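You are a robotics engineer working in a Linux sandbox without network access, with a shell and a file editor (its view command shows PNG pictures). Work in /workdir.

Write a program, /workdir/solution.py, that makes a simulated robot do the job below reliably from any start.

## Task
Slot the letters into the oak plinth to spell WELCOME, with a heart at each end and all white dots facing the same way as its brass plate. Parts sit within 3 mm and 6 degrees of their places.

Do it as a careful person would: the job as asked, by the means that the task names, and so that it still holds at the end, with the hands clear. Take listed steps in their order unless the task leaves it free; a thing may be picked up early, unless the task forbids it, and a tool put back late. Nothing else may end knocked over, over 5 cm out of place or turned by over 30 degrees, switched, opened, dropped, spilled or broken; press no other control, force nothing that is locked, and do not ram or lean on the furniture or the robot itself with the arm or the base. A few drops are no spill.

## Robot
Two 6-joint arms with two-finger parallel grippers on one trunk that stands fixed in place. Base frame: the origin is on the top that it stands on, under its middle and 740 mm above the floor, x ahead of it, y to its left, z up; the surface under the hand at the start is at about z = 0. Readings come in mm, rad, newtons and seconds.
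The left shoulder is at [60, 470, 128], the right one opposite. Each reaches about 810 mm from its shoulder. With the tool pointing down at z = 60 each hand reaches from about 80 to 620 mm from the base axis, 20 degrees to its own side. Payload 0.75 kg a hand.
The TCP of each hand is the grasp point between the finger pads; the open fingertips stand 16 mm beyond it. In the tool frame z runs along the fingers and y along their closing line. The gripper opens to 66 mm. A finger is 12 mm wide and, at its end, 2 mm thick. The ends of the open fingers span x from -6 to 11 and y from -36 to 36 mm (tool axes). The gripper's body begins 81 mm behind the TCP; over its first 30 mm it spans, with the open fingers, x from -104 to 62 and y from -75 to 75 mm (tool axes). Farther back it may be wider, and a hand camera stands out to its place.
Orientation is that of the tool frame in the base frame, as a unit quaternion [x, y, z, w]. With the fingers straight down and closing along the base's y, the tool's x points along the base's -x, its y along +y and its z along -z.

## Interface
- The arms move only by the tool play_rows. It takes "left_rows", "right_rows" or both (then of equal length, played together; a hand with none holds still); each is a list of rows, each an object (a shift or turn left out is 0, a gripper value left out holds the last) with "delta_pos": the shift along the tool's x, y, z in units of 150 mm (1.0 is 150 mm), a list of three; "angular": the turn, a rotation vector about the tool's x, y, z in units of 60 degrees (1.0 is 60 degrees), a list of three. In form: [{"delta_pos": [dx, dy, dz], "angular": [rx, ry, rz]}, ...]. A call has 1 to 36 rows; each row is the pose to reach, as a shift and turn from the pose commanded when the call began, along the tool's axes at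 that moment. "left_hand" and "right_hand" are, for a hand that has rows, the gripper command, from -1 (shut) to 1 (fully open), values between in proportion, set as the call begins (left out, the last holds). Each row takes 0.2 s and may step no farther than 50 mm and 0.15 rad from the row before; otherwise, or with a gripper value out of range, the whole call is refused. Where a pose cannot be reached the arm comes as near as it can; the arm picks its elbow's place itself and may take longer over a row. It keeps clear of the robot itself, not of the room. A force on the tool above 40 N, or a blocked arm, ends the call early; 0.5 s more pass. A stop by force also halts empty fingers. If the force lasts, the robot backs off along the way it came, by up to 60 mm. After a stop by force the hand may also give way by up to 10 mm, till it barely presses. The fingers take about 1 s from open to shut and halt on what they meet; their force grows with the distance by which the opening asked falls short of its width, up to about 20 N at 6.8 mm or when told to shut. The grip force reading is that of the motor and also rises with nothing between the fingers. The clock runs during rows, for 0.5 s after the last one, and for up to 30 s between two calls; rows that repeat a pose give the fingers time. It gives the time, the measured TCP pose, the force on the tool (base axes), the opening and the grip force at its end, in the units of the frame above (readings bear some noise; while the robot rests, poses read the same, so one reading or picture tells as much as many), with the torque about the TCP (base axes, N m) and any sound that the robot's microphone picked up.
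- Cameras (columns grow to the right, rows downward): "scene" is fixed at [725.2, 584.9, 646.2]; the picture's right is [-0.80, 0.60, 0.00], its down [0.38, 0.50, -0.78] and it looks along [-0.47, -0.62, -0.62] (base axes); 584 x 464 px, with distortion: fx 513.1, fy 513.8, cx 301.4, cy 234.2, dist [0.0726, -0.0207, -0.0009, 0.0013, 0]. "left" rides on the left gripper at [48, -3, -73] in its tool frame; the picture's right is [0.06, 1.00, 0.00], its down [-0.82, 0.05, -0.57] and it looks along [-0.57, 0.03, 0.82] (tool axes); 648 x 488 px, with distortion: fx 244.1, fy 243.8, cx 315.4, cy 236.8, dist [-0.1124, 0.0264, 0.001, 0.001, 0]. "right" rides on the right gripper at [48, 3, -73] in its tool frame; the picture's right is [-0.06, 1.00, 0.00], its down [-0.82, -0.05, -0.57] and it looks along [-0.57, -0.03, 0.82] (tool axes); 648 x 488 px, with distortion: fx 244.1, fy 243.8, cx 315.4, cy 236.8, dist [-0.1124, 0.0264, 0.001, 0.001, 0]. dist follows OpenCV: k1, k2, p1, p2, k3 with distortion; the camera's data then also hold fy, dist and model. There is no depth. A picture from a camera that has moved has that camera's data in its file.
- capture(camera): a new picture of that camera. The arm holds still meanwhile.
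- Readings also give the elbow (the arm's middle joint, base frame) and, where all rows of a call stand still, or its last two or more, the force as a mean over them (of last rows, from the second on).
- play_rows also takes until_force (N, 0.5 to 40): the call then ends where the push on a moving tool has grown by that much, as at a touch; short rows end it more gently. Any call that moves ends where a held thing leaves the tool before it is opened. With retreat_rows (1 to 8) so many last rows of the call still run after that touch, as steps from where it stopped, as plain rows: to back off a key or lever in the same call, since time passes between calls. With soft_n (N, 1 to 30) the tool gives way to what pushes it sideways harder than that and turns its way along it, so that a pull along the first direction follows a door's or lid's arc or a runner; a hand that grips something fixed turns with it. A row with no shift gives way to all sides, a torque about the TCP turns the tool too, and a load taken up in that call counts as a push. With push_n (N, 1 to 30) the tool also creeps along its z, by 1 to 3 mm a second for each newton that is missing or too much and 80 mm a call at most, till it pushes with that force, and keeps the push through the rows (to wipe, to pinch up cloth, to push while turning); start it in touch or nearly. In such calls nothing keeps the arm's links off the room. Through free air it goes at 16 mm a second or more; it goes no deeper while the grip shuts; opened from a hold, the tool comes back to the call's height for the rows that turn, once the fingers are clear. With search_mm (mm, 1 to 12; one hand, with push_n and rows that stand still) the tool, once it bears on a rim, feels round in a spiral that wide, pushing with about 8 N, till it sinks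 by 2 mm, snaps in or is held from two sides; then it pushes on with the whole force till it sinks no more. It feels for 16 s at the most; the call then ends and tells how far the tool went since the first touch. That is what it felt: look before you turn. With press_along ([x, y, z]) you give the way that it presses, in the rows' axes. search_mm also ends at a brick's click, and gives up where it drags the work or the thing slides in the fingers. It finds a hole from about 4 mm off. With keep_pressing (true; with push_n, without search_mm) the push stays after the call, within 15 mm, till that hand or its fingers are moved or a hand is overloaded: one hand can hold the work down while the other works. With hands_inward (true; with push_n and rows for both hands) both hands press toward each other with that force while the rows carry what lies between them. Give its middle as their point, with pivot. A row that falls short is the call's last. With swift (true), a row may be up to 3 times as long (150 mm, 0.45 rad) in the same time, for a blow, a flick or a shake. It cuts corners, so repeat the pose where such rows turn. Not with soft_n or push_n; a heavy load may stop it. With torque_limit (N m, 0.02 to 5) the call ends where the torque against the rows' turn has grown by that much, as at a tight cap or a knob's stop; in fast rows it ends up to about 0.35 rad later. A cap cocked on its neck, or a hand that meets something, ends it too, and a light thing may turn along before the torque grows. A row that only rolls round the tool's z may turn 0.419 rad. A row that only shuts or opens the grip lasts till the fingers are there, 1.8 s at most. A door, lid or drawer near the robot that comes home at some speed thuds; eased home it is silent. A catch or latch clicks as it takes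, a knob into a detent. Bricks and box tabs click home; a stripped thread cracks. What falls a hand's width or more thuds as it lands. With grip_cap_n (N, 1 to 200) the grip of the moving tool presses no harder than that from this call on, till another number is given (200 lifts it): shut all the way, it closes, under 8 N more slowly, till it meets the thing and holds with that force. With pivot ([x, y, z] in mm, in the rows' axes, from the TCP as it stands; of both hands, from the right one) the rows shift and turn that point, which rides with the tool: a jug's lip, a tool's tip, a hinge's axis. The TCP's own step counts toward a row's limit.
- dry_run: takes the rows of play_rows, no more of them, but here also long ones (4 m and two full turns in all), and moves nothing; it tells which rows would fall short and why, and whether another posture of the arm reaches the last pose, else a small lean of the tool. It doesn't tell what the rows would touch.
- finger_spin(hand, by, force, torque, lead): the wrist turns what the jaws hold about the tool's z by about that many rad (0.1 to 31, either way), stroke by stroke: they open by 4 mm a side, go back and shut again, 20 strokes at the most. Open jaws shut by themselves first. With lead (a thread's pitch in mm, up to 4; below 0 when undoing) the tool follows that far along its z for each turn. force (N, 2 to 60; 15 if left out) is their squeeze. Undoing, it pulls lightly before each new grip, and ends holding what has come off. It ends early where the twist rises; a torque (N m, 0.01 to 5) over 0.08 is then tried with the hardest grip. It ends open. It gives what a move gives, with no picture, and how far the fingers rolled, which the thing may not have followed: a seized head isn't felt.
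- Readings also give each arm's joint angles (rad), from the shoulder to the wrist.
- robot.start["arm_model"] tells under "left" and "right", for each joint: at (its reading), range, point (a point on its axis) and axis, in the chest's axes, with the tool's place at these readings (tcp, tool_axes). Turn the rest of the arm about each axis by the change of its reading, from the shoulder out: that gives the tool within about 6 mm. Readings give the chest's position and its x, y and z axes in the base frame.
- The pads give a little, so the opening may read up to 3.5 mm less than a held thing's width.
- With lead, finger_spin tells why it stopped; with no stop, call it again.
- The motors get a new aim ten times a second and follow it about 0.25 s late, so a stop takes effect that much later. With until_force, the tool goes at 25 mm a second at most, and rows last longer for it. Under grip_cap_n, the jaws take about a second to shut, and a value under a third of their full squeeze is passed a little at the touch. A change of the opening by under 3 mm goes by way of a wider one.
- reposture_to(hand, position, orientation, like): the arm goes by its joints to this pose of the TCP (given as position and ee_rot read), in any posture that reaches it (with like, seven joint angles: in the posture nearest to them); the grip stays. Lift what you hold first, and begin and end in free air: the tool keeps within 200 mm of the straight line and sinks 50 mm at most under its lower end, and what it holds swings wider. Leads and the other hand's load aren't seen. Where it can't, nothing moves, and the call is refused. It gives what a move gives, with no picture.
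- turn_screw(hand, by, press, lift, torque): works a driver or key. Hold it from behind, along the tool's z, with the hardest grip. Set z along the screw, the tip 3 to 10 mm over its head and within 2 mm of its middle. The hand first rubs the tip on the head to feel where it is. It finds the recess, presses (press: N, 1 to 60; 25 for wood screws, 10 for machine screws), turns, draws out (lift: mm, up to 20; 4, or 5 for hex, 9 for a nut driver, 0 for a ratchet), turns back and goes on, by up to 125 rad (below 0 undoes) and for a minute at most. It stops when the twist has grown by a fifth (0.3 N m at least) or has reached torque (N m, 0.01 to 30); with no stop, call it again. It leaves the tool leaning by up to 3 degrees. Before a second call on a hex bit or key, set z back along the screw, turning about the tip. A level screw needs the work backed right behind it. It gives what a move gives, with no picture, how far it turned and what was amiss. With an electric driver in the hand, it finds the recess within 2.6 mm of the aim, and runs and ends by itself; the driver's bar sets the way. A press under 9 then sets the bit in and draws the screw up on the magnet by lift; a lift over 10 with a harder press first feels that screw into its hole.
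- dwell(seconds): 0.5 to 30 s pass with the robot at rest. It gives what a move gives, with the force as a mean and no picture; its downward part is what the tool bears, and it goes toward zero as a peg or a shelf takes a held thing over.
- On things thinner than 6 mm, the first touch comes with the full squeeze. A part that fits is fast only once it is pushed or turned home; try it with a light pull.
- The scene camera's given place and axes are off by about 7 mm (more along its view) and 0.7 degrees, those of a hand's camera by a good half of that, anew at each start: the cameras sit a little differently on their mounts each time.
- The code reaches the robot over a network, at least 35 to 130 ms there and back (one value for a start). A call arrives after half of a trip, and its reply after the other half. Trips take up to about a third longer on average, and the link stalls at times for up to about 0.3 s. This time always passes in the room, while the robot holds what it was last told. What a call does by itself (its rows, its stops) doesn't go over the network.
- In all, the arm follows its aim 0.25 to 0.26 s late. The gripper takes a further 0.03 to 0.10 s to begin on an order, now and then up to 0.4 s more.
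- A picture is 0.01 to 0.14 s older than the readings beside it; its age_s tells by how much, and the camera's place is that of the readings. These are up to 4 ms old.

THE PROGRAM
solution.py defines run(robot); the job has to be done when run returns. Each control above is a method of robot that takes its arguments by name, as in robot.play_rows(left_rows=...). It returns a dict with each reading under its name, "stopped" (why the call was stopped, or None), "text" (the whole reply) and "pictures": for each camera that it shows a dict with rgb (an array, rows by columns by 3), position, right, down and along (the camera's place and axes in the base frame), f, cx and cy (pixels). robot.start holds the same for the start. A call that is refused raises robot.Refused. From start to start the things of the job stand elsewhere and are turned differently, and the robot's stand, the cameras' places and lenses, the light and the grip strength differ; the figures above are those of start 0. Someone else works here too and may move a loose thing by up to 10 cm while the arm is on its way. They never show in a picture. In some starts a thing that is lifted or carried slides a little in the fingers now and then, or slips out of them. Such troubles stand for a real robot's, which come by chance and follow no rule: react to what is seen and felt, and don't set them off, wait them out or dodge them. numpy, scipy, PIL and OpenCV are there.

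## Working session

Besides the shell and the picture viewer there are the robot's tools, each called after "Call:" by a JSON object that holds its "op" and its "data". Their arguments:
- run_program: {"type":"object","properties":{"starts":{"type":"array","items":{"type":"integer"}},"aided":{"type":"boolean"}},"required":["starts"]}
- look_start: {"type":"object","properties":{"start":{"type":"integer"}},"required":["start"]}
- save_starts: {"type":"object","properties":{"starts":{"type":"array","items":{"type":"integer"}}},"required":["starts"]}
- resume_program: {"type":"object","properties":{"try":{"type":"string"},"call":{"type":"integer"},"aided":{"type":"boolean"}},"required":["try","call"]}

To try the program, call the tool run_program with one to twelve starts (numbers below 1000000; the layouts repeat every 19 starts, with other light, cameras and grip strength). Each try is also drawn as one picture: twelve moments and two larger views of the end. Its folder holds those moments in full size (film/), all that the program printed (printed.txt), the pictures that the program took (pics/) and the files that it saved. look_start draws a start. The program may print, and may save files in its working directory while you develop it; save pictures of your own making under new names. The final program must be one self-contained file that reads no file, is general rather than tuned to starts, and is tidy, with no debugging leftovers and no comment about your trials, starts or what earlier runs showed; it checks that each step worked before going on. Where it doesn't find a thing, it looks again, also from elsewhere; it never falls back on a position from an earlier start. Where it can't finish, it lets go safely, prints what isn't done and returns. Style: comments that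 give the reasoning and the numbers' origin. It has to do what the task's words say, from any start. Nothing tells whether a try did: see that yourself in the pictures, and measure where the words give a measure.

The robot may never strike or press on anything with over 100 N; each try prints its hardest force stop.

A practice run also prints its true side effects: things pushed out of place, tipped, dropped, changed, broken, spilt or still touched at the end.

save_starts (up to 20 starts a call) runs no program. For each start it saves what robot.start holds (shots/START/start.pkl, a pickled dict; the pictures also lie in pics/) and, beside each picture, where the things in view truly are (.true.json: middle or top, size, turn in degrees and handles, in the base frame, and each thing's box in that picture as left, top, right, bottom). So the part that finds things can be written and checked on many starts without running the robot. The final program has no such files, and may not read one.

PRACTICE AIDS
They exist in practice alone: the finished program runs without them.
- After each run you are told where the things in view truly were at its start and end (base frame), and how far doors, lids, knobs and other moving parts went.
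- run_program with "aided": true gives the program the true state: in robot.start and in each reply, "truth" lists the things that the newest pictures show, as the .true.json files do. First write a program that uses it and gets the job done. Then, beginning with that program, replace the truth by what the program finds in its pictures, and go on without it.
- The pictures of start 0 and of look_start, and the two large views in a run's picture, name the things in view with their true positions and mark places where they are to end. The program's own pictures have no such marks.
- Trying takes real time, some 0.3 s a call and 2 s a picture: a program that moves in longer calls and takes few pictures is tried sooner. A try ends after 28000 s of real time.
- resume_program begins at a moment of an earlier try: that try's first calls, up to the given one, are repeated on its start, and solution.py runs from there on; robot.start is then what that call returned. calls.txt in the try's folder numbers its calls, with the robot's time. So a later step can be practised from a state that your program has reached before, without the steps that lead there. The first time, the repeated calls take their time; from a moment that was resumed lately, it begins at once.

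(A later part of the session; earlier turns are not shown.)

```bash
cd /workdir; cat src/40_view.py src/50_map.py
```

```text
# ---------------------------------------------------------------------------
# Pictures
# ---------------------------------------------------------------------------

def sample(image, pixels, blend=cv2.INTER_LINEAR):
    """The values of an image at an array of (column, row) pairs."""
    flat = pixels.reshape(-1, 2).astype(np.float32)
    if not len(flat):
        return np.zeros(pixels.shape[:-1] + image.shape[2:], image.dtype)
    grid = np.resize(flat, (-(-len(flat) // 256), 256, 2))  # remap wants short sides
    values = cv2.remap(image, grid, None, blend, borderMode=cv2.BORDER_REPLICATE)
    return values.reshape((-1,) + image.shape[2:])[:len(flat)].reshape(pixels.shape[:-1] + image.shape[2:])


# Shares of a colour hold in light and shade; the 20 keeps the grain of dark pixels out.
def greenness(c):
    return (c[..., 1] - np.maximum(c[..., 0], c[..., 2])) / (c[..., 1] + 20)


def pinkness(c):
    r, g, b = c[..., 0], c[..., 1], c[..., 2]
    # Where the red is clipped, lit pink pales; only its blue still tells it from lit wood.
    clipped = (r > 238) * np.minimum(r - g - 4, 4 * (b - g) + 8) / 100
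    return np.maximum(np.minimum(0.5 * (r - g), 2 * (b - g) + 0.15 * r) / (r + 20), clipped)


def woodness(c):
    return np.minimum(c[..., 1] - c[..., 2], 3 * (c[..., 0] - c[..., 1]) + 15) / (c[..., 1] + 20)


def is_paint(colour, c):
    """Both limits lie about midway between the palest paint and the most tinted table."""
    return greenness(c) > 0.07 if colour == "green" else pinkness(c) > 0.085


def any_paint(c):
    return is_paint("green", c) | is_paint("pink", c)


def is_burnt(c):
    """Where a lit face is burnt out to white, its colour can't be told."""
    return c.min(-1) > 215


# Mixes of red, green and blue that are high on a thing and low round it.  Being linear, they
# put a blurred edge at its true place.
GLOW = np.array([0.5, 0.5, -0.35], np.float32)
TINT = {"green": np.array([-0.6, 1.0, -0.4], np.float32), "pink": np.array([0.55, -1.2, 0.65], np.float32)}


# The kinds of pixels; 0 is the table and all else.
WOODEN, PAINTED, UNTOLD = 1, {"green": 2, "pink": 3}, 4


def camera_pose(picture):
    u, _, vt = np.linalg.svd(np.array([picture["right"], picture["down"], picture["along"]]).T)
    return pose(u @ vt, picture["position"])


class View:
    """One picture, with its lens, its colour maps and the best known pose of its camera."""

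    def __init__(self, camera, picture, joints=None):
        self.camera, self.joints = camera, joints
        self.eye = self.opening = None
        self.read = camera_pose(picture)
        self.pose = self.read
        self.slack = np.zeros(6)
        self.focal = np.array([picture["f"], picture.get("fy", picture["f"])])
        self.centre = np.array([picture["cx"], picture["cy"]])
        self.dist = np.array(picture.get("dist", np.zeros(5)), float)
        self.rgb = np.ascontiguousarray(picture["rgb"], np.uint8)
        self.size = np.array(self.rgb.shape[1::-1])
        self.fingers, self.covered = np.zeros((2,) + self.rgb.shape[:2], np.uint8)
        smooth = cv2.GaussianBlur(self.rgb.astype(np.float32), (0, 0), 0.7)
        self.kinds = (WOODEN * (woodness(smooth) > 0.1)).astype(np.uint8)
        for colour, kind in PAINTED.items():
            paint = is_paint(colour, smooth).astype(np.uint8)
            # The white dots count as paint.
            dots = cv2.morphologyEx(paint, cv2.MORPH_CLOSE, cv2.getStructuringElement(cv2.MORPH_ELLIPSE, (9, 9)))
            around = cv2.blur(smooth.min(2) * paint, (11, 11)) / (cv2.blur(paint.astype(np.float32), (11, 11)) + 1e-3)
            self.kinds[(paint > 0) | (dots > 0) & (smooth.min(2) > 1.15 * around) & (self.kinds == 0)] = kind
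        self.kinds[(self.kinds == 0) & is_burnt(smooth)] = UNTOLD

    def kind_at(self, pixels):
        return sample(self.kinds, pixels, cv2.INTER_NEAREST)

    def new_kind_at(self, pixels):
        """Like kind_at, but paint that a known part accounts for tells nothing."""
        kind = self.kind_at(pixels)
        return np.where((kind > WOODEN) & (sample(self.covered, pixels, cv2.INTER_NEAREST) > 0), UNTOLD, kind)

    def colours(self, pixels):
        return sample(self.rgb, pixels).astype(np.float32)

    def mask_fingers(self, eye, opening):
        """Marks where the hand's own fingers and rail hide the room.  eye: the camera's pose in the tool's frame."""
        self.eye, self.opening = eye, opening
        sections = finger_sections(opening, np.linspace(16, -76, 24))
        pieces = [finger[k:k + 2].reshape(-1, 3) for finger in sections for k in range(23)]
        pieces += [box_skin((-22, y, -98), (26, y + 26, -76), 6.0) for y in range(-78, 78, 26)]
        self.fingers = self.shadow([apply(inverse(eye), piece) for piece in pieces])

    def mask_parts(self, parts):
        self.covered = self.shadow([self.local(apply(part.pose, part.shape.hull_points)) for part in parts])

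    def shadow(self, pieces):
        """The pixels that convex pieces, given in the camera's frame, cover or come within 4 px of."""
        mask = np.zeros(self.rgb.shape[:2], np.uint8)
        for points in pieces:
            points = points[points[:, 2] > 8]
            if len(points) > 2:
                cv2.fillConvexPoly(mask, cv2.convexHull(self.lens(points).round().astype(np.int32)), 1)
        return cv2.dilate(mask, np.ones((9, 9), np.uint8))

    def shows(self, points, margin=2.0):
        """Which of these points, in the camera's frame, are in the picture and not behind a finger."""
        pixels = self.lens(points)
        return (points[..., 2] > 20) & self.inside(pixels, margin) & (sample(self.fingers, pixels) == 0)

    def lens(self, points):
        """Pixels of points that are given in the camera's frame."""
        z = np.maximum(points[..., 2], 1.0)
        x, y = points[..., 0] / z, points[..., 1] / z
        r2 = np.minimum(x * x + y * y, 4.0)  # the lens model ends outside the picture
        k1, k2, p1, p2, k3 = self.dist
        k = 1 + r2 * (k1 + r2 * (k2 + r2 * k3))
        bent = np.stack([x * k + 2 * p1 * x * y + p2 * (r2 + 2 * x * x),
                         y * k + p1 * (r2 + 2 * y * y) + 2 * p2 * x * y], -1)
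        return bent * self.focal + self.centre

    def lens_slope(self, points):
        """Pixels, and their derivative by the points."""
        near = self.lens(points[:, None] + np.r_[np.zeros((1, 3)), 0.01 * np.eye(3)])
        return near[:, 0], (near[:, 1:] - near[:, :1]).transpose(0, 2, 1) / 0.01

    def local(self, points):
        return (points - self.pose[:3, 3]) @ self.pose[:3, :3]

    def project(self, points):
        return self.lens(self.local(points))

    def inside(self, pixels, margin=2.0):
        return np.all((pixels > margin) & (pixels < self.size - 1 - margin), -1)

    def rays(self, pixels):
        """Unit directions, in the camera's frame, of pixels."""
        matrix = np.array([[self.focal[0], 0, self.centre[0]], [0, self.focal[1], self.centre[1]], [0, 0, 1]])
        flat = cv2.undistortPointsIter(np.array(pixels, float).reshape(-1, 1, 2), matrix, self.dist, None, None,
                                       (cv2.TERM_CRITERIA_COUNT, 20, 0)).reshape(-1, 2)
        return unit(np.c_[flat, np.ones(len(flat))])

    def edge_normals(self, points, along, outward):
        """Pixels of edge points (camera frame), the edges' outward normals there, and the pixels' slope."""
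        pixels, slope = self.lens_slope(points)
        tangent = unit(np.einsum("nij,nj->ni", slope, along))
        normal = tangent[:, ::-1] * [1, -1]
        flip = np.einsum("ni,nij,nj->n", normal, slope, outward) < 0
        normal[flip] *= -1
        return pixels, normal, slope


def find_steps(view, mix, pixels, normals, reach):
    """Along each normal, the offset and size of the steepest fall of a colour mix (None: of any change)."""
    offsets = np.arange(-reach - 1, reach + 1.1, 0.5)
    line = pixels[:, None] + offsets[:, None] * normals[:, None]
    side = (normals[:, ::-1] * [1, -1])[:, None]
    profile = view.colours(np.stack([line - side, line, line + side])).mean(0)
    fall, offsets = profile[:, :-4] - profile[:, 4:], offsets[2:-2]
    fall = np.linalg.norm(fall, axis=-1) if mix is None else fall @ mix
    peak = np.zeros(fall.shape, bool)
    peak[:, 1:-1] = (fall[:, 1:-1] >= fall[:, :-2]) & (fall[:, 1:-1] >= fall[:, 2:])
    # Of several steps the nearer is the likelier.
    best = np.argmax(peak * fall * np.exp(-0.5 * (offsets / reach) ** 2), 1).clip(1, len(offsets) - 2)
    rows = np.arange(len(pixels))
    a, b, c = fall[rows, best - 1], fall[rows, best], fall[rows, best + 1]
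    fine = (0.5 * (a - c) / np.minimum(a - 2 * b + c, -1e-6)).clip(-1, 1)
    return offsets[best] + 0.5 * fine, b * peak[rows, best]


# ---------------------------------------------------------------------------
# The plinth and the two holders ("bars"), and the calibration that they give
# ---------------------------------------------------------------------------

class Bar:
    """A wooden bar with a row of sockets.  Its x runs along it; its origin is on the table."""

    def __init__(self, number, size, count, pitch, mouth):
        self.number = number
        self.size = np.array(size, float)
        self.top = self.size[2]
        self.sockets = (np.arange(count) - (count - 1) / 2) * pitch
        self.mouth = np.array(mouth)
        self.pose = None
        # Points on the edges of the top face, with normals that lead off that face.
        rims = [self.outline(0.0, self.size[:2] / 2, 7.0, 1)]
        rims += [self.outline(x, self.mouth / 2, 7.0, -1) for x in self.sockets]
        self.points = np.concatenate([rim[0] for rim in rims])
        self.normals = np.concatenate([rim[1] for rim in rims])

    def outline(self, middle, half, spacing, sense):
        points, normals = [], []
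        for axis in (0, 1):
            for sign in (1, -1):
                for s in np.linspace(3 - half[axis], half[axis] - 3, max(3, int(2 * half[axis] / spacing))):
                    point, normal = np.array([middle, 0, self.top]), np.zeros(3)
                    point[axis] += s
                    point[1 - axis] += sign * half[1 - axis]
                    normal[1 - axis] = sign * sense
                    points.append(point)
                    normals.append(normal)
        return np.array(points), np.array(normals)

    def box(self):
        return shifted(self.pose, UP * self.top / 2), self.size / 2

    def holds(self, part):
        """Whether a part's tenon is in the bar."""
        return np.all(np.abs(apply(inverse(self.pose), part.pose[:3, 3])) < self.size / [2, 4, 1] - 4)

    def seat(self, k):
        """The pose of a part that sits in socket k."""
        return self.pose @ pose(at=(self.sockets[k], 0, self.top - SOCKET_DEPTH))

    def edges_in(self, view, margin):
        """The edge points that lie in the picture: their numbers, places in the camera's frame, pixels, normals."""
        relative = inverse(view.pose) @ self.pose
        points = apply(relative, self.points)
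        keep = view.shows(points, margin) & (sample(view.covered, view.lens(points)) == 0)
        outward = self.normals[keep] @ relative[:3, :3].T
        pixels, normals, slope = view.edge_normals(points[keep], np.cross(outward, relative[:3, 2]), outward)
        return np.flatnonzero(keep), points[keep], pixels, normals, slope

    def match(self, view, reach):
        """Pairs the edge points with steps from lit wood to something darker that is not a part."""
        index, _, pixels, normals, _ = self.edges_in(view, reach + 3)
        offset, fall = find_steps(view, GLOW, pixels, normals, reach)
        found = pixels + offset[:, None] * normals
        on, off = view.colours(found - 2 * normals), view.colours(found + 2 * normals)
        # A holder's top may be burnt out to white.
        good = (fall > 8) & (on @ GLOW > 70) & ((woodness(on) > 0.03) | (on[:, 0] > 245)) & ~any_paint(off)
        return index[good], found[good], normals[good], offset[good]

    def agreement(self, view):
        """How many edge points are found where they should be, and how many are in the picture."""
        return np.sum(np.abs(self.match(view, 3)[3]) < 1), len(self.edges_in(view, 6)[0])


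def lit_wood(rgb):
    colours = rgb.astype(np.float32)
    return (colours @ GLOW) * ~any_paint(colours) * (woodness(colours) > -0.02)


def laid_flat(views, points):
    """The mean log brightness of wood at points, and where any view shows them."""
    total, weights = np.zeros((2,) + points.shape[:-1], np.float32)
    for view in views:
        local = view.local(points)
        colours = view.colours(view.lens(local))
        # Near and steep views show the sockets best.
        weight = view.shows(local) * ~any_paint(colours) * (1e3 * view.pose[2, 3] / np.sum(local ** 2, -1)) ** 2
        total += weight * np.log(np.maximum(colours @ GLOW, 0) * np.where(woodness(colours) > 0.02, 1, 0.6) + 20)
        weights += weight
    return total / np.maximum(weights, 1e-9), weights > 0


def find_bars(bars, views):
    """The (x, y, yaw) of the plinth and of each holder, or None where it doesn't show."""
    cell = 4.0
    grid = np.stack(np.meshgrid(np.arange(40, 760, cell), np.arange(-660, 660, cell)), -1)
    spots, free = [], np.ones(grid.shape[:2], bool)
    for bar, count in ((bars[0], 1), (bars[1], 2)):
        light, known = laid_flat(views, np.dstack([grid, np.full(grid.shape[:2], bar.top)]))
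        known = (known & free).astype(np.float32)
        best, best_yaw = np.zeros((2,) + known.shape)
        for yaw in np.arange(0, 180, 2.5) * DEG:
            span = (np.abs(rot_z(yaw)[:2, :2]) @ (bar.size[:2] / 2 + 16) / cell).astype(int)
            local = np.abs(np.stack(np.meshgrid(*[np.arange(-n, n + 1) * cell for n in span]), -1) @ rot_z(yaw)[:2, :2])
            beyond = (local - bar.size[:2] / 2).max(-1)
            off_socket = np.maximum(np.abs(local[..., :1] - bar.sockets).min(-1) - bar.mouth[0] / 2,
                                    local[..., 1] - bar.mouth[1] / 2)
            zones = ((beyond < -2) & (off_socket > 3), off_socket < -1, (beyond > 2) & (beyond < 16))
            shares, sums = ([cv2.filter2D(image, -1, zone.astype(np.float32) / zone.sum(), borderType=cv2.BORDER_CONSTANT)
                             for zone in zones] for image in (known, known * light))
            top, sockets, table = np.array(sums) / (np.array(shares) + 1e-3)
            # The top is lighter than its sockets and than the table round it.
            score = np.sqrt(np.maximum(top - sockets, 0) * np.maximum(top - table, 0)) * np.minimum(*shares[:2])
            best, best_yaw = np.maximum(best, score), np.where(score > best, yaw, best_yaw)
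        for _ in range(count):
            peak = np.unravel_index(np.argmax(best * free), best.shape)
            # A bar in full view scores 0.5 to 0.8.
            spots.append(np.r_[grid[peak], best_yaw[peak]] if best[peak] > 0.35 else None)
            if spots[-1] is not None:
                local = np.abs((grid - grid[peak]) @ rot_z(best_yaw[peak])[:2, :2])
                free &= np.any(local > (bar.size[:2] / 2 + 6 if count == 1 else bar.size[:2] - 12), -1)
    return spots


def make_bars():
    """The plinth, then the holders: size, number of sockets, their pitch and mouth, as measured."""
    return [Bar(0, (530, 72, 30), 9, 57.0, (29.6, 19.7)),
            Bar(1, (390, 52, 20), 5, 80.0, (31.1, 20.6)),
            Bar(2, (390, 52, 20), 5, 80.0, (31.1, 20.6))]


# What a view makes of the calibration, and for each bar how many edge points it then finds, of how many.
Fit = namedtuple("Fit", "x cov slack found sought")


class Calibration:
    """Where the cameras, the hands and the bars truly are.

    An arm's readings are off mainly by a fixed amount in each joint, at its foot
    and in its camera's mount.  Those 18 numbers for each arm, the scene camera's
    error and the bars' places are fitted together to the bars' edges in all
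    pictures, which leaves about 0.5 mm and 0.1 degrees.
    """

    FIRST = {"right": 0, "left": 18, "scene": 36}
    FIRST_BAR = 42
    # What a single picture may differ from that model by.
    SLACK = np.r_[[0.5] * 3, [0.12 * DEG] * 3]
    # Neighbouring edge points err alike, so each counts as if it were this coarse (px).
    EDGE_NOISE = 1.2

    def __init__(self, start):
        self.bars = []
        self.x = np.zeros(self.FIRST_BAR + 9)
        self.mount = {}
        spread = np.eye(len(self.x))
        # The task gives 2 to 6 degrees at the tool; nearly all of it arises in the wrist.
        joints = np.array([1.2, 0.7, 0.7, 2.8, 2.8, 2.8]) * DEG
        for hand, k in ((hand, self.FIRST[hand]) for hand in HANDS):
            tool, slope = jacobian(hand, np.array(start["arm_model"][hand]["at"])[REAL_JOINTS])
            self.mount[hand] = inverse(tool) @ camera_pose(start["pictures"][hand])
            # Joints, foot and mount; the task gives about 4 mm and 0.4 degrees for the mount.
            block = np.diag(np.r_[joints, [6.0] * 3, [0.5 * DEG] * 3, [3.0] * 3, [0.35 * DEG] * 3])
            # The fingertips are off by millimetres only, so the foot makes up for the joints there.
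            block[6:9, :6] = -tool[:3, :3] @ slope[:3] * joints
            spread[k:k + 18, k:k + 18] = block
        spread[36:42, 36:42] = np.diag(np.r_[6.0, 6.0, 10.0, [0.8 * DEG] * 3])
        self.first_cov = spread @ spread.T
        self.mean, self.cov = self.x.copy(), self.first_cov.copy()

    def bar_slice(self, bar):
        return slice(self.FIRST_BAR + 3 * bar.number, self.FIRST_BAR + 3 * bar.number + 3)

    def loosen(self, bar, by):
        """The bar may have moved by so many mm, at its middle or at its ends."""
        s = self.bar_slice(bar)
        self.cov[s, s] += np.diag([by, by, by / 250]) ** 2

    def put_bar(self, bar, spot, doubt):
        self.x[self.bar_slice(bar)] = self.mean[self.bar_slice(bar)] = spot
        self.loosen(bar, doubt)
        if bar not in self.bars:
            self.bars.append(bar)
        self.place_bars()

    def place_bars(self):
        for bar in self.bars:
            x, y, yaw = self.x[self.bar_slice(bar)]
            bar.pose = pose(rot_z(yaw), (x, y, 0))

    def reopen(self):
        """Forgets what single views have taught, before all of them are fitted at once."""
        self.cov = self.first_cov.copy()
        self.mean[:self.FIRST_BAR] = 0
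        for bar in self.bars:
            self.loosen(bar, 100.0)

    def foot(self, hand):
        k = self.FIRST[hand]
        return shifted(from_twist(self.x[k + 6:k + 12]), SHOULDER[hand]) @ pose(at=-SHOULDER[hand])

    def offsets(self, hand):
        return self.x[self.FIRST[hand]:self.FIRST[hand] + 6]

    def tool(self, hand, q):
        """The tool's true pose at the joint readings q."""
        return self.foot(hand) @ forward(hand, q + self.offsets(hand))

    def joints(self, hand, tools):
        """The joint readings at which the tool truly has this pose, or each of an array of poses."""
        return backward(hand, inverse(self.foot(hand)) @ tools) - self.offsets(hand)

    def eye(self, hand):
        """The hand camera's true pose in the tool's frame."""
        k = self.FIRST[hand]
        return from_twist(self.x[k + 12:k + 18]) @ self.mount[hand]

    def place(self, view):
        """Sets the view's pose; returns the camera's twist for a change of each fitted number."""
        k = self.FIRST[view.camera]
        slope = np.zeros((6, len(self.x)))
        if view.camera == "scene":
            camera = view.read @ from_twist(self.x[k:k + 6])
            slope[:, k:k + 6] = np.eye(6)
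        else:
            hand = view.camera
            # The camera's own reading is finer than that of the joints.
            rest = inverse(forward(hand, view.joints) @ self.mount[hand]) @ view.read
            tool, by_joint = jacobian(hand, view.joints + self.offsets(hand))
            camera = self.foot(hand) @ tool @ self.eye(hand) @ rest
            from_tool = adjoint(inverse(self.eye(hand)))
            slope[:, k:k + 6] = from_tool @ by_joint
            slope[:, k + 6:k + 12] = adjoint(inverse(shifted(camera, -SHOULDER[hand] - self.x[k + 6:k + 9])))
            slope[:, k + 12:k + 18] = from_tool
        view.pose = camera @ from_twist(view.slack)
        return slope

    def doubt(self, view):
        """By how many pixels the bars may be off in this view."""
        slope = self.place(view)
        cov = np.zeros((6, 6))
        for bar in self.bars:
            relative = slope.copy()
            relative[:, self.bar_slice(bar)] -= adjoint(inverse(shifted(view.pose, -bar.pose[:3, 3])))[:, [0, 1, 5]]
            cov += relative @ self.cov @ relative.T / len(self.bars)
        height = max(view.pose[2, 3], 100.0)
        return view.focal[0] * np.sqrt(np.trace(cov[:3, :3]) / height ** 2 + np.trace(cov[3:, 3:]))

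    def swing(self, view, span):
        """Tries all turns of a view up to span, and keeps the one that shows the bars best."""
        parts = [bar.edges_in(view, -10) for bar in self.bars]
        points, pixels, normals, slope = (np.concatenate([p[i] for p in parts]) for i in (1, 2, 3, 4))
        pivot = np.zeros(3) if view.camera == "scene" else inverse(self.eye(view.camera))[:3, 3]
        flow = np.einsum("nij,njk->nik", slope, np.stack([np.cross(points - pivot, e) for e in np.eye(3)], -1))
        steps = np.arange(-span, span + 1e-6, 3.4 / view.focal[0])
        turns = np.array(np.meshgrid(steps, steps, steps)).reshape(3, -1).T
        wood = cv2.GaussianBlur(lit_wood(view.rgb), (0, 0), 2.0)
        moved = pixels[::2] + np.einsum("nik,wk->wni", flow[::2], turns)
        step = sample(wood, moved - 3 * normals[::2]) - sample(wood, moved + 3 * normals[::2])
        turn = turns[np.argmax((step.clip(-40, 40) * view.inside(moved)).sum(1))]
        view.slack = to_twist(from_twist(view.slack) @ from_twist(np.r_[pivot, turn]) @ pose(at=-pivot))
        self.place(view)

    def fit(self, views, reaches):
        """Gauss-Newton over all numbers, with the edges sought anew within each of the reaches (px)."""
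        prior = np.linalg.inv(self.cov)
        for reach in reaches:
            for view in views:
                self.place(view)
            matches = [[bar.match(view, reach) for bar in self.bars] for view in views]
            for _ in range(2):
                info, pull, own = prior.copy(), prior @ (self.mean - self.x), []
                for view, match in zip(views, matches):
                    h, g = self.normal_equations(view, match, reach)
                    # The view's own slack is solved for and dropped (Schur complement).
                    gain = np.linalg.solve(h[:6, :6], np.c_[h[:6, 6:], g[:6]])
                    info += h[6:, 6:] - h[6:, :6] @ gain[:, :-1]
                    pull += g[6:] - h[6:, :6] @ gain[:, -1]
                    own.append(gain)
                step = np.linalg.solve(info, pull)
                self.x += step
                for view, gain in zip(views, own):
                    view.slack = view.slack + gain[:, -1] - gain[:, :-1] @ step
                self.place_bars()
        for view in views:
            self.place(view)
        return np.linalg.inv(info)

    def normal_equations(self, view, match, reach):
        slope = self.place(view)
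        rows, misses = [], []
        for bar, (index, found, normals, _) in zip(self.bars, match):
            world = apply(bar.pose, bar.points[index])
            points = view.local(world)
            pixels, lens = view.lens_slope(points)
            across = np.einsum("ni,nij->nj", normals, lens)
            by_camera = np.c_[-across, np.cross(across, points)]
            by_all = by_camera @ slope
            across = across @ view.pose[:3, :3].T
            by_all[:, self.bar_slice(bar)] = np.c_[across[:, :2], np.cross(world - bar.pose[:3, 3], across)[:, 2]]
            rows.append(np.c_[by_camera, by_all])
            misses.append(np.sum((found - pixels) * normals, 1))
        rows, miss = np.concatenate(rows), np.concatenate(misses)
        weight = 1 / (1 + (3 * miss / reach) ** 2) ** 2 / self.EDGE_NOISE ** 2
        h, g = rows.T @ (rows * weight[:, None]), rows.T @ (weight * miss)
        h[:6, :6] += np.diag(self.SLACK ** -2)
        g[:6] -= view.slack * self.SLACK ** -2
        return h, g

    def commit(self, cov):
        """What was fitted becomes the prior for later pictures."""
        self.mean, self.cov = self.x.copy(), (cov + cov.T) / 2

    def learn(self, view, reaches, loose=()):
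        """Fits one more view, with some bars free to have moved.  Returns the result, but doesn't keep it."""
        cov = self.cov.copy()
        for bar in loose:
            self.loosen(bar, 8.0)
        fitted_cov = self.fit([view], reaches)
        result = Fit(self.x.copy(), fitted_cov, view.slack, *np.transpose([bar.agreement(view) for bar in self.bars]))
        self.keep(view, Fit(self.mean, cov, np.zeros(6), None, None))
        return result

    def keep(self, view, fit):
        self.x, view.slack = fit.x.copy(), fit.slack
        self.commit(fit.cov)
        self.place_bars()
        self.place(view)

    def tie(self, view, swing):
        """Brings a survey's view into line with the bars and learns from it, unless they then fail to agree with it."""
        doubt = self.doubt(view)
        if sum(len(bar.edges_in(view, 6)[0]) for bar in self.bars) < 30:
            return False
        if doubt > 5 and swing:
            self.swing(view, min(2.0 * doubt, 46) / view.focal[0])
        fit = self.learn(view, (8, 8, 5, 3, 2) if doubt > 2.5 else (4, 2))
        agrees = fit.found.sum() > 0.4 * fit.sought.sum()
        if agrees:
            self.keep(view, fit)
        return agrees

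    def absorb(self, view):
        """Learns from a later view, and follows the bars, which slide at a push of a few newtons.

        Returns False if a bar is clearly not where it was, nor near there.
        """
        fit = self.learn(view, (5, 3, 2))
        # A bar that is in its place has some 90 % of its edge points found.
        astray = fit.found + 3 < 0.75 * fit.sought
        if astray.any():
            second = self.learn(view, (18, 12, 8, 5, 3, 2), list(itertools.compress(self.bars, astray)))
            if (second.found.sum() > fit.found.sum() + 6
                    and np.all((second.found + 3 > 0.6 * second.sought)[astray & (second.sought > 0)])):
                fit = second
        if fit.found.sum() > 0.5 * fit.sought.sum():
            self.keep(view, fit)
        return not np.any((fit.sought > 40) & (fit.found < 0.3 * fit.sought))
```

```bash
cd /workdir; cat src/60_fit.py src/65_parts.py src/70_room.py src/72_grasps.py
```

```text
# ---------------------------------------------------------------------------
# Fitting a part to pictures
# ---------------------------------------------------------------------------

def behind_bars(bars, eye, points):
    """Which points (base frame) a bar hides from this eye."""
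    hidden = np.zeros(len(points), bool)
    low = np.flatnonzero(points[:, 2] < 30)
    for bar in bars if len(low) else ():
        to_bar = inverse(bar.pose)
        starts = apply(to_bar, points[low]) - [0, 0, bar.top / 2]
        ways = apply(to_bar, eye) - [0, 0, bar.top / 2] - starts + 1e-9
        a, b = (-bar.size / 2 - starts) / ways, (bar.size / 2 - starts) / ways
        hidden[low] |= np.maximum(a, b).min(1) > np.maximum(np.minimum(a, b).max(1), 0)
    return hidden


def in_sight(view, bars, points):
    """Which points (base frame) neither a bar nor a finger hides."""
    local = view.local(points)
    seen = view.shows(local)
    if view.camera != "scene":  # a hand's camera looks along the gap, so the fingers hide nothing in it
        seen |= (np.abs(apply(view.eye, local)[:, 1]) < view.opening / 2 + 3) & view.inside(view.lens(local))
    return seen & ~behind_bars(bars, view.pose[:3, 3], points)


def visible_edges(shape, at, view, bars):
    """The edge points that a view shows of a part: their numbers, whether each is on the paint's rim,
    their places in the camera's frame, and their pixels and outward normals in the picture."""
    sight = unit(apply(inverse(at), view.pose[:3, 3]) - shape.edge_at)
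    first, second = np.sum(sight * shape.edge_first, 1), np.sum(sight * shape.edge_second, 1)
    contour = shape.edge_convex & (first * second < 0)
    # Faces seen at under 8 degrees are too thin in the picture to tell their two edges apart.
    crease = (shape.edge_sharp | shape.edge_joint) & (np.minimum(first, second) > 0.14)
    index = np.flatnonzero(contour | crease)
    beside = shape.edge_at[index] + 0.4 * (shape.edge_first + shape.edge_second)[index]
    rim = (shape.edge_label[index] == PAINT) & (shape.edge_joint[index]
                                                | contour[index] & (shape.cast(beside, -sight[index]) != PAINT))
    free = (shape.cast(beside, sight[index]) == 0) & in_sight(view, bars, apply(at, shape.edge_at[index]))
    index, rim = index[free], rim[free]
    relative = inverse(view.pose) @ at
    points, rot = apply(relative, shape.edge_at[index]), relative[:3, :3]
    pixels, normals, _ = view.edge_normals(points, shape.edge_along[index] @ rot.T, shape.edge_out[index] @ rot.T)
    return index, rim, points, pixels, normals


def match_part(shape, at, view, bars, reach):
    """Pairs a part's visible edges with steps in the picture; within a wide reach (px), only its rim.

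    Returns the edges' numbers, the steps' pixels, normals and offsets, whether each is on
    the paint's rim, and how many rim points were sought.
    """
    index, rim, _, pixels, normals = visible_edges(shape, at, view, bars)
    offset, fall = np.zeros(len(index)), np.zeros(len(index))
    for some, mix in ((rim, TINT[shape.colour]), (~rim & (reach <= 3), None)):
        if some.any():
            offset[some], fall[some] = find_steps(view, mix, pixels[some], normals[some], reach)
    found = pixels + offset[:, None] * normals
    on, off = (is_paint(shape.colour, view.colours(found + k * normals)) for k in (-1.5, 3.0))
    good = np.where(rim, (fall > 5) & on & ~off, fall > 15)
    # A rim can't show against another part, nor where it is burnt out.
    sought = rim & (good | ~any_paint(view.colours(pixels + 3 * normals)) & ~is_burnt(view.colours(pixels - 2 * normals)))
    return index[good], found[good], normals[good], offset[good], rim[good], int(sought.sum())


def fit_part(shape, at, views, bars, spread, reaches):
    """Moves a part's pose onto its edges in the views.

    spread: 6 x 6 square root of the covariance of its twist from the given pose, about its
    middle and in the base's axes.  Returns the pose and the share of its rim that was found.
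    """
    prior, loose, share = at, np.linalg.inv(spread @ spread.T), 0.0
    for reach in reaches:
        matches = [match_part(shape, at, view, bars, reach) for view in views]
        for _ in range(2):
            middle = apply(at, shape.middle)
            back = np.r_[apply(prior, shape.middle) - middle, to_twist(pose(prior[:3, :3] @ at[:3, :3].T))[3:]]
            info, pull, close = loose.copy(), loose @ back, 0
            for view, (index, found, normals, _, rim, _) in zip(views, matches):
                world = apply(at, shape.edge_at[index])
                pixels, lens = view.lens_slope(view.local(world))
                across = np.einsum("ni,nij->nj", normals, lens) @ view.pose[:3, :3].T
                rows = np.c_[across, np.cross(world - middle, across)]
                miss = np.sum((found - pixels) * normals, 1)
                weight = np.where(rim, 1.0, 0.5) / (1 + (2 * miss / reach) ** 2) ** 2
                info += rows.T @ (rows * weight[:, None])
                pull += rows.T @ (weight * miss)
                close += np.sum(rim & (np.abs(miss) < 1.2))
            at = shifted(from_twist(np.linalg.solve(info, pull)) @ shifted(at, -middle), middle)
        # With little of the rim in sight, the share says nothing either way.
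        share = (close + 3) / (sum(match[5] for match in matches) + 5)
    return at, share


def spread_of(*sigmas):
    """The spread for fit_part from three sigmas in mm and three in degrees."""
    return np.diag(np.array(sigmas, float) * [1, 1, 1, DEG, DEG, DEG])


ANY_WAY = spread_of(10, 10, 6, 10, 10, 20)
AT_REST = spread_of(4, 4, 0.5, 0.6, 0.6, 6)


# ---------------------------------------------------------------------------
# Finding the parts
# ---------------------------------------------------------------------------

class Part:
    """A letter or heart at a pose."""

    def __init__(self, shape, at):
        self.shape, self.pose = shape, at
        # How surely the dots are on the face that the pose has in front; a lopsided letter shows it by its form.
        self.sure = 0.0 if shape.name in SYMMETRIC else np.inf

    def middle(self):
        return apply(self.pose, self.shape.middle)

    def box(self):
        return self.pose @ pose(at=self.shape.middle), self.shape.half

    def hides(self, eye, points):
        """Which points (base frame) it hides from an eye."""
        to_part = inverse(self.pose)
        start, ends = apply(to_part, eye), apply(to_part, points)
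        return self.shape.cast(ends, unit(start - ends)) > 0

    def look_for_dots(self, view, bars, others):
        """Weighs what a view shows of the dots, and turns the pose round if they are on its back."""
        eye = view.pose[:3, 3]
        side = np.sign(apply(inverse(self.pose), eye)[1])
        points = apply(self.pose, Shape.lift(self.shape.face_points, [side * HALF_THICK]))
        # A dot is 4 mm wide, and must cover some pixels in both directions.
        slant = side * unit(eye - points[0]) @ self.pose[:3, 1]
        width = 4 * slant * view.focal[0] / np.linalg.norm(eye - points[0])
        seen = in_sight(view, bars, points)
        if width < 1.3 or slant < 0.3 or seen.mean() < 0.5:
            return
        for part in others:
            seen &= ~part.hides(eye, points)
        colours = view.colours(view.project(points[seen]))
        if seen.mean() < 0.5 or is_paint(self.shape.colour, colours).mean() < 0.6:
            return
        # The paint's weakest colour is as strong as the rest on a dot.  Shadows leave that ratio alone.
        weak, strong = colours.T[[0, 1] if self.shape.colour == "green" else [1, 0]]
        white = (weak + 3) / (strong + 3)
        spots = (np.percentile(white, 94) - np.median(white)) / (1.001 - min(np.median(white), 1))
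        # A plain face gives under 0.15, a dotted one over 0.33.
        self.sure -= side * np.clip((spots - 0.24) / 0.12, -1, 1) * min(width / 3, 1) ** 2 * seen.mean()
        if self.sure < 0:
            self.pose, self.sure = self.pose @ pose(rot_z(np.pi)), -self.sure


def plate_evidence(view, bars, plinth, parts):
    """Above 0 if a view says that the plate is on the plinth's -y side, below 0 if on its other side."""
    eye = apply(inverse(plinth.pose), view.pose[:3, 3])
    side = np.sign(eye[1])
    eye[1] -= side * plinth.size[1] / 2
    # Pixels to a mm of the side's height.
    fineness = view.focal[0] / np.linalg.norm(eye) * side * eye[1] / np.hypot(eye[1], eye[2])
    steps = []
    # The plate is 100 x 16 mm, in the middle of the side.  Both its ends must show the same step in colour.
    for end in (-1, 1):
        means = []
        for xs in (np.arange(22, 46, 2.0), np.arange(55, 80, 2.0)):
            points = apply(plinth.pose, np.array([(end * x, side * (plinth.size[1] / 2 + 1), z)
                                                  for x in xs for z in (11, 14, 17)]))
            seen = in_sight(view, bars, points)
            for part in parts:
                seen &= ~part.hides(view.pose[:3, 3], points)
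            if seen.mean() < 0.5 or fineness < 0.12:
                return 0.0
            means.append(np.log(np.median(view.colours(view.project(points[seen])), 0) + 10))
        steps.append(means[1] - means[0])
    contrast = np.sqrt(max(steps[0] @ steps[1], 0))
    return -side * np.clip((contrast - 0.14) / 0.08, -1, 1) * min(fineness / 0.5, 1) ** 2


def nearest_views(views, bars, at, count):
    """The views that show a place (a small cloud of points) best, from ways that differ."""
    middle = at.mean(0)
    ways = unit(np.array([view.pose[:3, 3] for view in views]) - middle)
    worth = np.array([in_sight(view, bars, at).mean() * view.focal[0] / np.linalg.norm(view.pose[:3, 3] - middle)
                      for view in views])
    chosen = []
    while len(chosen) < count and worth.max() > 0.12:
        chosen.append(int(np.argmax(worth)))
        worth *= 1 - 0.6 * np.maximum(ways @ ways[chosen[-1]], 0) ** 8
        worth[chosen[-1]] = 0
    return [views[k] for k in chosen]


def carve(views, bars, points, kinds):
    """For each kind of paint, the share of the views that show it at each point; 0 where they can't tell its depth."""
    hits, ways = np.zeros((len(kinds), len(points)), np.float32), np.zeros((len(kinds), len(points), 3), np.float32)
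    misses = np.zeros(len(points), np.float32)
    alive = np.arange(len(points))
    for view in views:
        some = alive[in_sight(view, bars, points[alive])]
        local = view.local(points[some])
        kind = view.new_kind_at(view.lens(local))
        weight = np.minimum(view.focal[0] / np.linalg.norm(local, axis=1), 1)
        misses[some] += weight * (kind <= WOODEN)
        for k, wanted in enumerate(kinds):
            hit = kind == wanted
            hits[k, some[hit]] += weight[hit]
            ways[k, some[hit]] += weight[hit, None] * unit(local[hit]) @ view.pose[:3, :3].T
        alive = alive[misses[alive] < 1.5 + hits[:, alive].max(0)]
    # Rays that run within 12 degrees of one another leave the depth open.
    crossed = np.linalg.norm(ways, axis=-1) < 0.98 * hits
    return crossed * hits / (hits + misses + 0.2)


def likeness(shape, at, views, bars):
    """The area (mm2) of paint and wood that the views show where this pose has them, less twice the area
    where they show the table; and the share of its paint that they confirm."""
    score, confirmed, paint = 0.0, 0.0, 1e-6
    corners = apply(at, shape.hull_points)
    for view in views:
        outline = view.project(corners)
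        depth = np.linalg.norm(view.local(corners.mean(0)))
        low, high = np.maximum(outline.min(0), 0), np.minimum(outline.max(0), view.size - 1)
        stride = max(1.5 * view.focal[0] / depth, 1.0)
        pixels = np.stack(np.meshgrid(*[np.arange(a, b, stride) for a, b in zip(low, high)]), -1).reshape(-1, 2)
        if len(pixels) < 10:
            continue
        relative = inverse(at) @ view.pose
        rays = view.rays(pixels)
        label, reach = shape.cast(relative[:3, 3], rays @ relative[:3, :3].T, depth=True)
        met = label > 0
        label, pixels = label[met], pixels[met]
        seen = in_sight(view, bars, apply(view.pose, rays[met] * reach[met, None]))
        label, kind = label[seen], view.new_kind_at(pixels[seen])
        area = (stride * depth / view.focal[0]) ** 2 * min(view.focal[0] / depth, 1)
        right = np.sum((label == PAINT) & (kind == PAINTED[shape.colour]))
        wrong = np.sum((label == PAINT) & (kind <= WOODEN))
        score += area * (right - 2 * wrong + np.sum((label == WOOD) * np.select([kind == WOODEN, kind == 0], [1, -1], -0.5)))
        confirmed, paint = confirmed + area * right, paint + area * (right + wrong)
    return score / max(len(views), 1), confirmed / paint


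def guesses(shapes, poses_of, solid, corner, cell, shifts, count):
    """The best poses of the shapes by how much of their paint lies in a carved volume.

    poses_of(shape) lists poses about the volume's middle; each is tried at all shifts (in cells).
    """
    strides = np.array(solid.strides) // solid.itemsize
    middle = corner + cell * (np.array(solid.shape) // 2) * [1, 1, 0]
    found = []
    for shape in shapes:
        poses = poses_of(shape)
        points = np.einsum("pij,nj->pni", poses[:, :3, :3], shape.paint_points) + poses[:, None, :3, 3]
        cells = np.round((points + middle - corner) / cell).astype(int) @ strides
        scores = np.array([solid.take(cells + shift @ strides, mode="clip").sum(1) for shift in shifts])
        best, kept = scores.max(0), []
        for k in np.argsort(-best):
            at = shifted(poses[k], middle + cell * shifts[scores[:, k].argmax()])
            twins = [at, at @ pose(rot_z(np.pi))][:1 + (shape.name in SYMMETRIC)]
            if all(gap(twin, earlier)[1] > 35 * DEG for twin in twins for earlier in kept):
                kept.append(at)
                found.append((best[k] * 0.97 ** len(kept), shape, at))
                if len(kept) == count:
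                    break
    return [guess[1:] for guess in sorted(found, key=lambda guess: -guess[0])[:count]]


def resting_poses(shape):
    poses = np.array([pose(rot_z(yaw)) @ rest for rest in shape.rests for yaw in np.arange(0, 360, 15) * DEG])
    poses[:, :2, 3] -= (poses[:, :3, :3] @ shape.paint_points.mean(0) + poses[:, :3, 3])[:, :2]
    return poses


def tumbled_poses(shape):
    """Poses turned every way, for a part that leans on something."""
    poses = np.array([pose(rot) for rot in Rotation.random(1500, np.random.default_rng(0)).as_matrix()])
    poses[:, :2, 3] = -(poses[:, :3, :3] @ shape.paint_points.mean(0))[:, :2]
    poses[:, 2, 3] = -(poses[:, 2, :3] @ shape.hull_points.T).min(1)
    return poses


def overlaps(shape, at, bars, parts):
    """Whether a pose would put more than a twentieth of a part's paint inside a bar, another part or the table."""
    points = apply(at, shape.paint_points)
    inside = points[:, 2] < -2
    for box, half in (bar.box() for bar in bars):
        inside |= np.all(np.abs(apply(inverse(box), points)) < half - 1, 1)
    for part in parts:
        inside |= part.shape.clearance(apply(inverse(part.pose), points)) < -1
    return inside.mean() > 0.05


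def identify(views, bars, known, shapes, seed):
    """The part that best explains the paint round a seed, or None."""
    cell = 4.0
    corner = np.r_[seed[:2] - 22 * cell, 0.0]
    points = corner + cell * np.moveaxis(np.indices((45, 45, 34)), 0, -1)
    views = nearest_views(views, bars, seed + 25 * np.r_[np.eye(3), -np.eye(3)], 8)
    share = carve(views, bars, points.reshape(-1, 3), [PAINTED[shapes[0].colour]]).reshape(points.shape[:3])
    for part in known:
        share[part.shape.clearance(apply(inverse(part.pose), points)) < 1] = 0
    solid = (4 * share - 2.6).clip(-1.2, 1).astype(np.float32)
    shifts = np.array([(x, y, z) for x in range(-5, 6) for y in range(-5, 6) for z in (0, 2, 4) if x * x + y * y < 30])
    best = (0.0, 0.0, None)
    for poses_of, shifts, count in ((resting_poses, shifts, 10), (tumbled_poses, shifts[(shifts % 2 == 0).all(1)], 14)):
        for shape, at in guesses(shapes, poses_of, solid, corner, cell, shifts, count):
            at, rim = fit_part(shape, at, views[:5], bars, ANY_WAY, (8, 5, 3))
            score, confirmed = likeness(shape, at, views, bars)
            if confirmed > 0.8 and rim > 0.35 and score > best[0] and not overlaps(shape, at, bars, known):
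                best = (score, confirmed, Part(shape, at))
        if best[1] > 0.92:
            break
    if best[2]:
        best[2].pose = fit_part(best[2].shape, best[2].pose, views, bars, ANY_WAY, (3, 2, 2))[0]
    return best[2]


def find_parts(views, bars, known):
    """The parts, other than the known ones, that the views show."""
    cell = 8.0
    points = np.array([-40, -664, 4]) + cell * np.moveaxis(np.indices((102, 167, 12)), 0, -1)
    found = []
    for view in views:
        view.mask_parts(known)
    for colour, share in zip(PAINTED, carve(views, bars, points.reshape(-1, 3), list(PAINTED.values()))):
        spots = points.reshape(-1, 3)[share > 0.7]
        while True:
            parts = known + found
            for part in parts:
                spots = spots[part.shape.clearance(apply(inverse(part.pose), spots)) > 7]
            names = [name for name in SHAPES if SHAPES[name].colour == colour
                     and (WORD + (SPARE,)).count(name) > sum(part.shape.name == name for part in parts)]
            near = np.linalg.norm(spots[:, None] - spots, axis=-1) < 30
            # The smallest part fills 30 cells.
            if not names or not len(spots) or near.sum(1).max() < 10:
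                break
            cluster = near[near.sum(1).argmax()]
            part = identify(views, bars, parts, [SHAPES[name] for name in names], spots[cluster].mean(0))
            if part:
                found.append(part)
            else:
                spots = spots[~cluster]
    return found


# ---------------------------------------------------------------------------
# What the arms must keep clear of
# ---------------------------------------------------------------------------

# The table ends about 700 mm to either side, and a wall may stand right there.
SIDE_LIMIT = 665.0
FRONT_LIMIT = 780.0
TRUNK_RADIUS = 48.0
# An arm's base: the plate's radius and height, then the column's.
PLATE, COLUMN = (118.0, 9.0), (72.0, 190.0)
LINK_RADIUS = 36.0
PARK = np.array([0.0, -0.2, 1.45, 0.0, 1.75, 0.0])


def box_distance(local, half):
    beyond = np.abs(local) - half
    return np.linalg.norm(np.maximum(beyond, 0), axis=-1) + np.minimum(beyond.max(-1), 0)


def robot_clearance(points):
    """How far points are from the trunk and the arms' bases."""
    x, y, z = np.moveaxis(points, -1, 0)
    from_waist = np.hypot(x - SHOULDER["left"][0], np.abs(y) - SHOULDER["left"][1])
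    return np.minimum.reduce([np.hypot(x, y) - TRUNK_RADIUS]
                             + [np.maximum(from_waist - radius, z - top) for radius, top in (PLATE, COLUMN)])


def fixed_clearance(points):
    """How far points are from the table, the room's sides and the robot."""
    x, y, z = np.moveaxis(points, -1, 0)
    return np.minimum.reduce([z, SIDE_LIMIT - np.abs(y), FRONT_LIMIT - x, robot_clearance(points)])


class Obstacles:
    """The fixed things, and the boxes of some bars and parts."""

    def __init__(self, things):
        boxes = [thing.box() for thing in things]
        self.poses = np.array([at for at, _ in boxes]).reshape(-1, 4, 4)
        self.halves = np.array([half for _, half in boxes]).reshape(-1, 3)

    def box_clearance(self, points, enough=40.0):
        """How far each point is from the nearest box, up to enough."""
        middle = points.mean(0)
        reach = np.linalg.norm(points - middle, axis=1).max() + enough
        out = np.full(len(points), enough)
        offsets = np.einsum("ni,nij->nj", middle - self.poses[:, :3, 3], self.poses[:, :3, :3])
        near = box_distance(offsets, self.halves) < reach
        for at, half in zip(self.poses[near], self.halves[near]):
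            out = np.minimum(out, box_distance((points - at[:3, 3]) @ at[:3, :3], half))
        return out

    def clearance(self, points):
        return np.minimum(self.box_clearance(points), fixed_clearance(points)).min()

    def arm_clearance(self, hand, q, tool):
        """The room round the gripper's body and the links, also from the arm's own upper arm."""
        joints = chain(hand, q)[1]
        shoulder, elbow, wrist = joints[1:4]
        kink = shoulder + rot_z(MIRROR[hand] * q[0]) @ rot_y(q[1]) @ (UPPER_ARM * UP)
        body = apply(tool, BODY_POINTS)
        upper = unit(kink - shoulder)
        along = ((body - shoulder) @ upper).clip(0, UPPER_ARM[2])
        own = np.linalg.norm(body - shoulder - along[:, None] * upper, axis=1).min()
        links = np.r_[np.linspace(wrist, elbow, 4), [kink]]
        spare = np.minimum(self.box_clearance(links, 80.0), fixed_clearance(links)).min()
        return min(self.clearance(body), min(own, spare) - LINK_RADIUS)


# ---------------------------------------------------------------------------
# Ways to hold a part
# ---------------------------------------------------------------------------

# The fingers touch with their last 12 mm; this is the middle of that patch in the tool's frame.
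PAD = np.array([2.5, 0.0, 9.0])
PAD_POINTS = np.array([(x, 0, z) for x in (-4, -2, 0, 2, 4) for z in (-5, -2.5, 0, 2.5, 5)])
# The open fingers stand this far off a part on each side: as a rule, and where things are crowded.
WIDE_GAP, NARROW_GAP = 8.0, 4.5
# Where a part has two parallel narrow sides, besides its collar: x, z and the width there.
SIDES = {"E": [(0, 73.5, 37.2)], "L": [(-12.9, 45, 11.4), (-12.9, 65, 11.4)], "O": [(0, 49, 45)],
         "M": [(0, 35, 48), (0, 55, 48)], "heart": [(0, 48, 49)]}


class Grasp:
    """The tool's pose in a part's frame, and the part's width between the fingers."""

    def __init__(self, tool, width, cost=0.0):
        self.tool, self.width, self.cost = tool, width, cost
        self.by_faces = abs(tool[1, 1]) > 0.7

    def opening(self, finger_gap):
        return min(self.width + 2 * finger_gap, FULL_OPENING)

    def moved_to(self, tool):
        return Grasp(tool, self.width, self.cost)

    def as_closed(self, tool):
        """The grasp that results if the fingers shut at this pose: they centre the part and turn it square to them."""
        closing = self.tool[:3, 1]
        pad = apply(tool, PAD)
        pad -= closing * ((pad - apply(self.tool, PAD)) @ closing)
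        return self.moved_to(pad_pose(closing, unit(tool[:3, 2] - closing * (tool[:3, 2] @ closing)), pad))


def pad_pose(closing, along, at):
    rot = np.array([np.cross(closing, along), closing, along]).T
    return pose(rot, at - rot @ PAD)


def face_grasps(shape):
    """Grasps on the two faces from all round the outline, at the best spot in each of nine zones."""
    spots = Shape.lift(shape.grid(2.0, PAINT), [0])
    # Any lower, the fingertips would meet the plinth.
    spots = spots[spots[:, 2] > 26]
    zones = 3 * np.digitize(spots[:, 2], (40, 60)) + np.digitize(spots[:, 0], (-12, 12))
    for angle in np.arange(0, 360, 15) * DEG:
        along = np.array([np.sin(angle), 0, -np.cos(angle)])
        patches = spots[:, None] + PAD_POINTS @ pad_pose([0, 1, 0], along, PAD)[:3, :3].T
        bare, slid = ((shape.lookup(shape.labels, (patches + UP * slide)[..., ::2]) == 0).mean(1) for slide in (0, 6))
        # The pads should keep their hold if the part slides down a little.  Near the tenon and over it,
        # a push on the tenon has least leverage.
        costs = 5 * bare + 2 * slid + 0.4 * (spots[:, 0] / 17) ** 2 + spots[:, 2] / 80
        for zone in np.unique(zones[bare < 0.3]):
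            best = np.argmin(np.where((zones == zone) & (bare < 0.3), costs, np.inf))
            for flip in (1, -1):
                yield Grasp(pad_pose([0, flip, 0], along, spots[best]), 2 * HALF_THICK, costs[best])


def side_grasps(shape):
    """Grasps on the narrow sides, which alone can take a part that lies on its face."""
    for x, z, width in SIDES.get(shape.name, []) + [(0, 17.3, 48)]:
        for angle in np.arange(-90, 91, 7.5) * DEG:
            along = np.array([0, np.sin(angle), -np.cos(angle)])
            # Off the middle by 4 mm, the fingertips stay clear of a table under the far face.
            at = np.array([x, -4 * np.clip(angle / (30 * DEG), -1, 1), z])
            for flip in (1, -1):
                yield Grasp(pad_pose([flip, 0, 0], along, at), width, 2.5 if z < COLLAR_TOP else 1.5)


def fits(shape, grasp):
    """Whether the open fingers and the gripper's body are clear of the part itself."""
    return (shape.clearance(apply(grasp.tool, finger_points(grasp.opening(WIDE_GAP)))).min() > 4
            and shape.clearance(apply(grasp.tool, BODY_POINTS)).min() > 10)


GRASPS = {name: [grasp for grasp in (*face_grasps(shape), *side_grasps(shape)) if fits(shape, grasp)]
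          for name, shape in SHAPES.items()}
```

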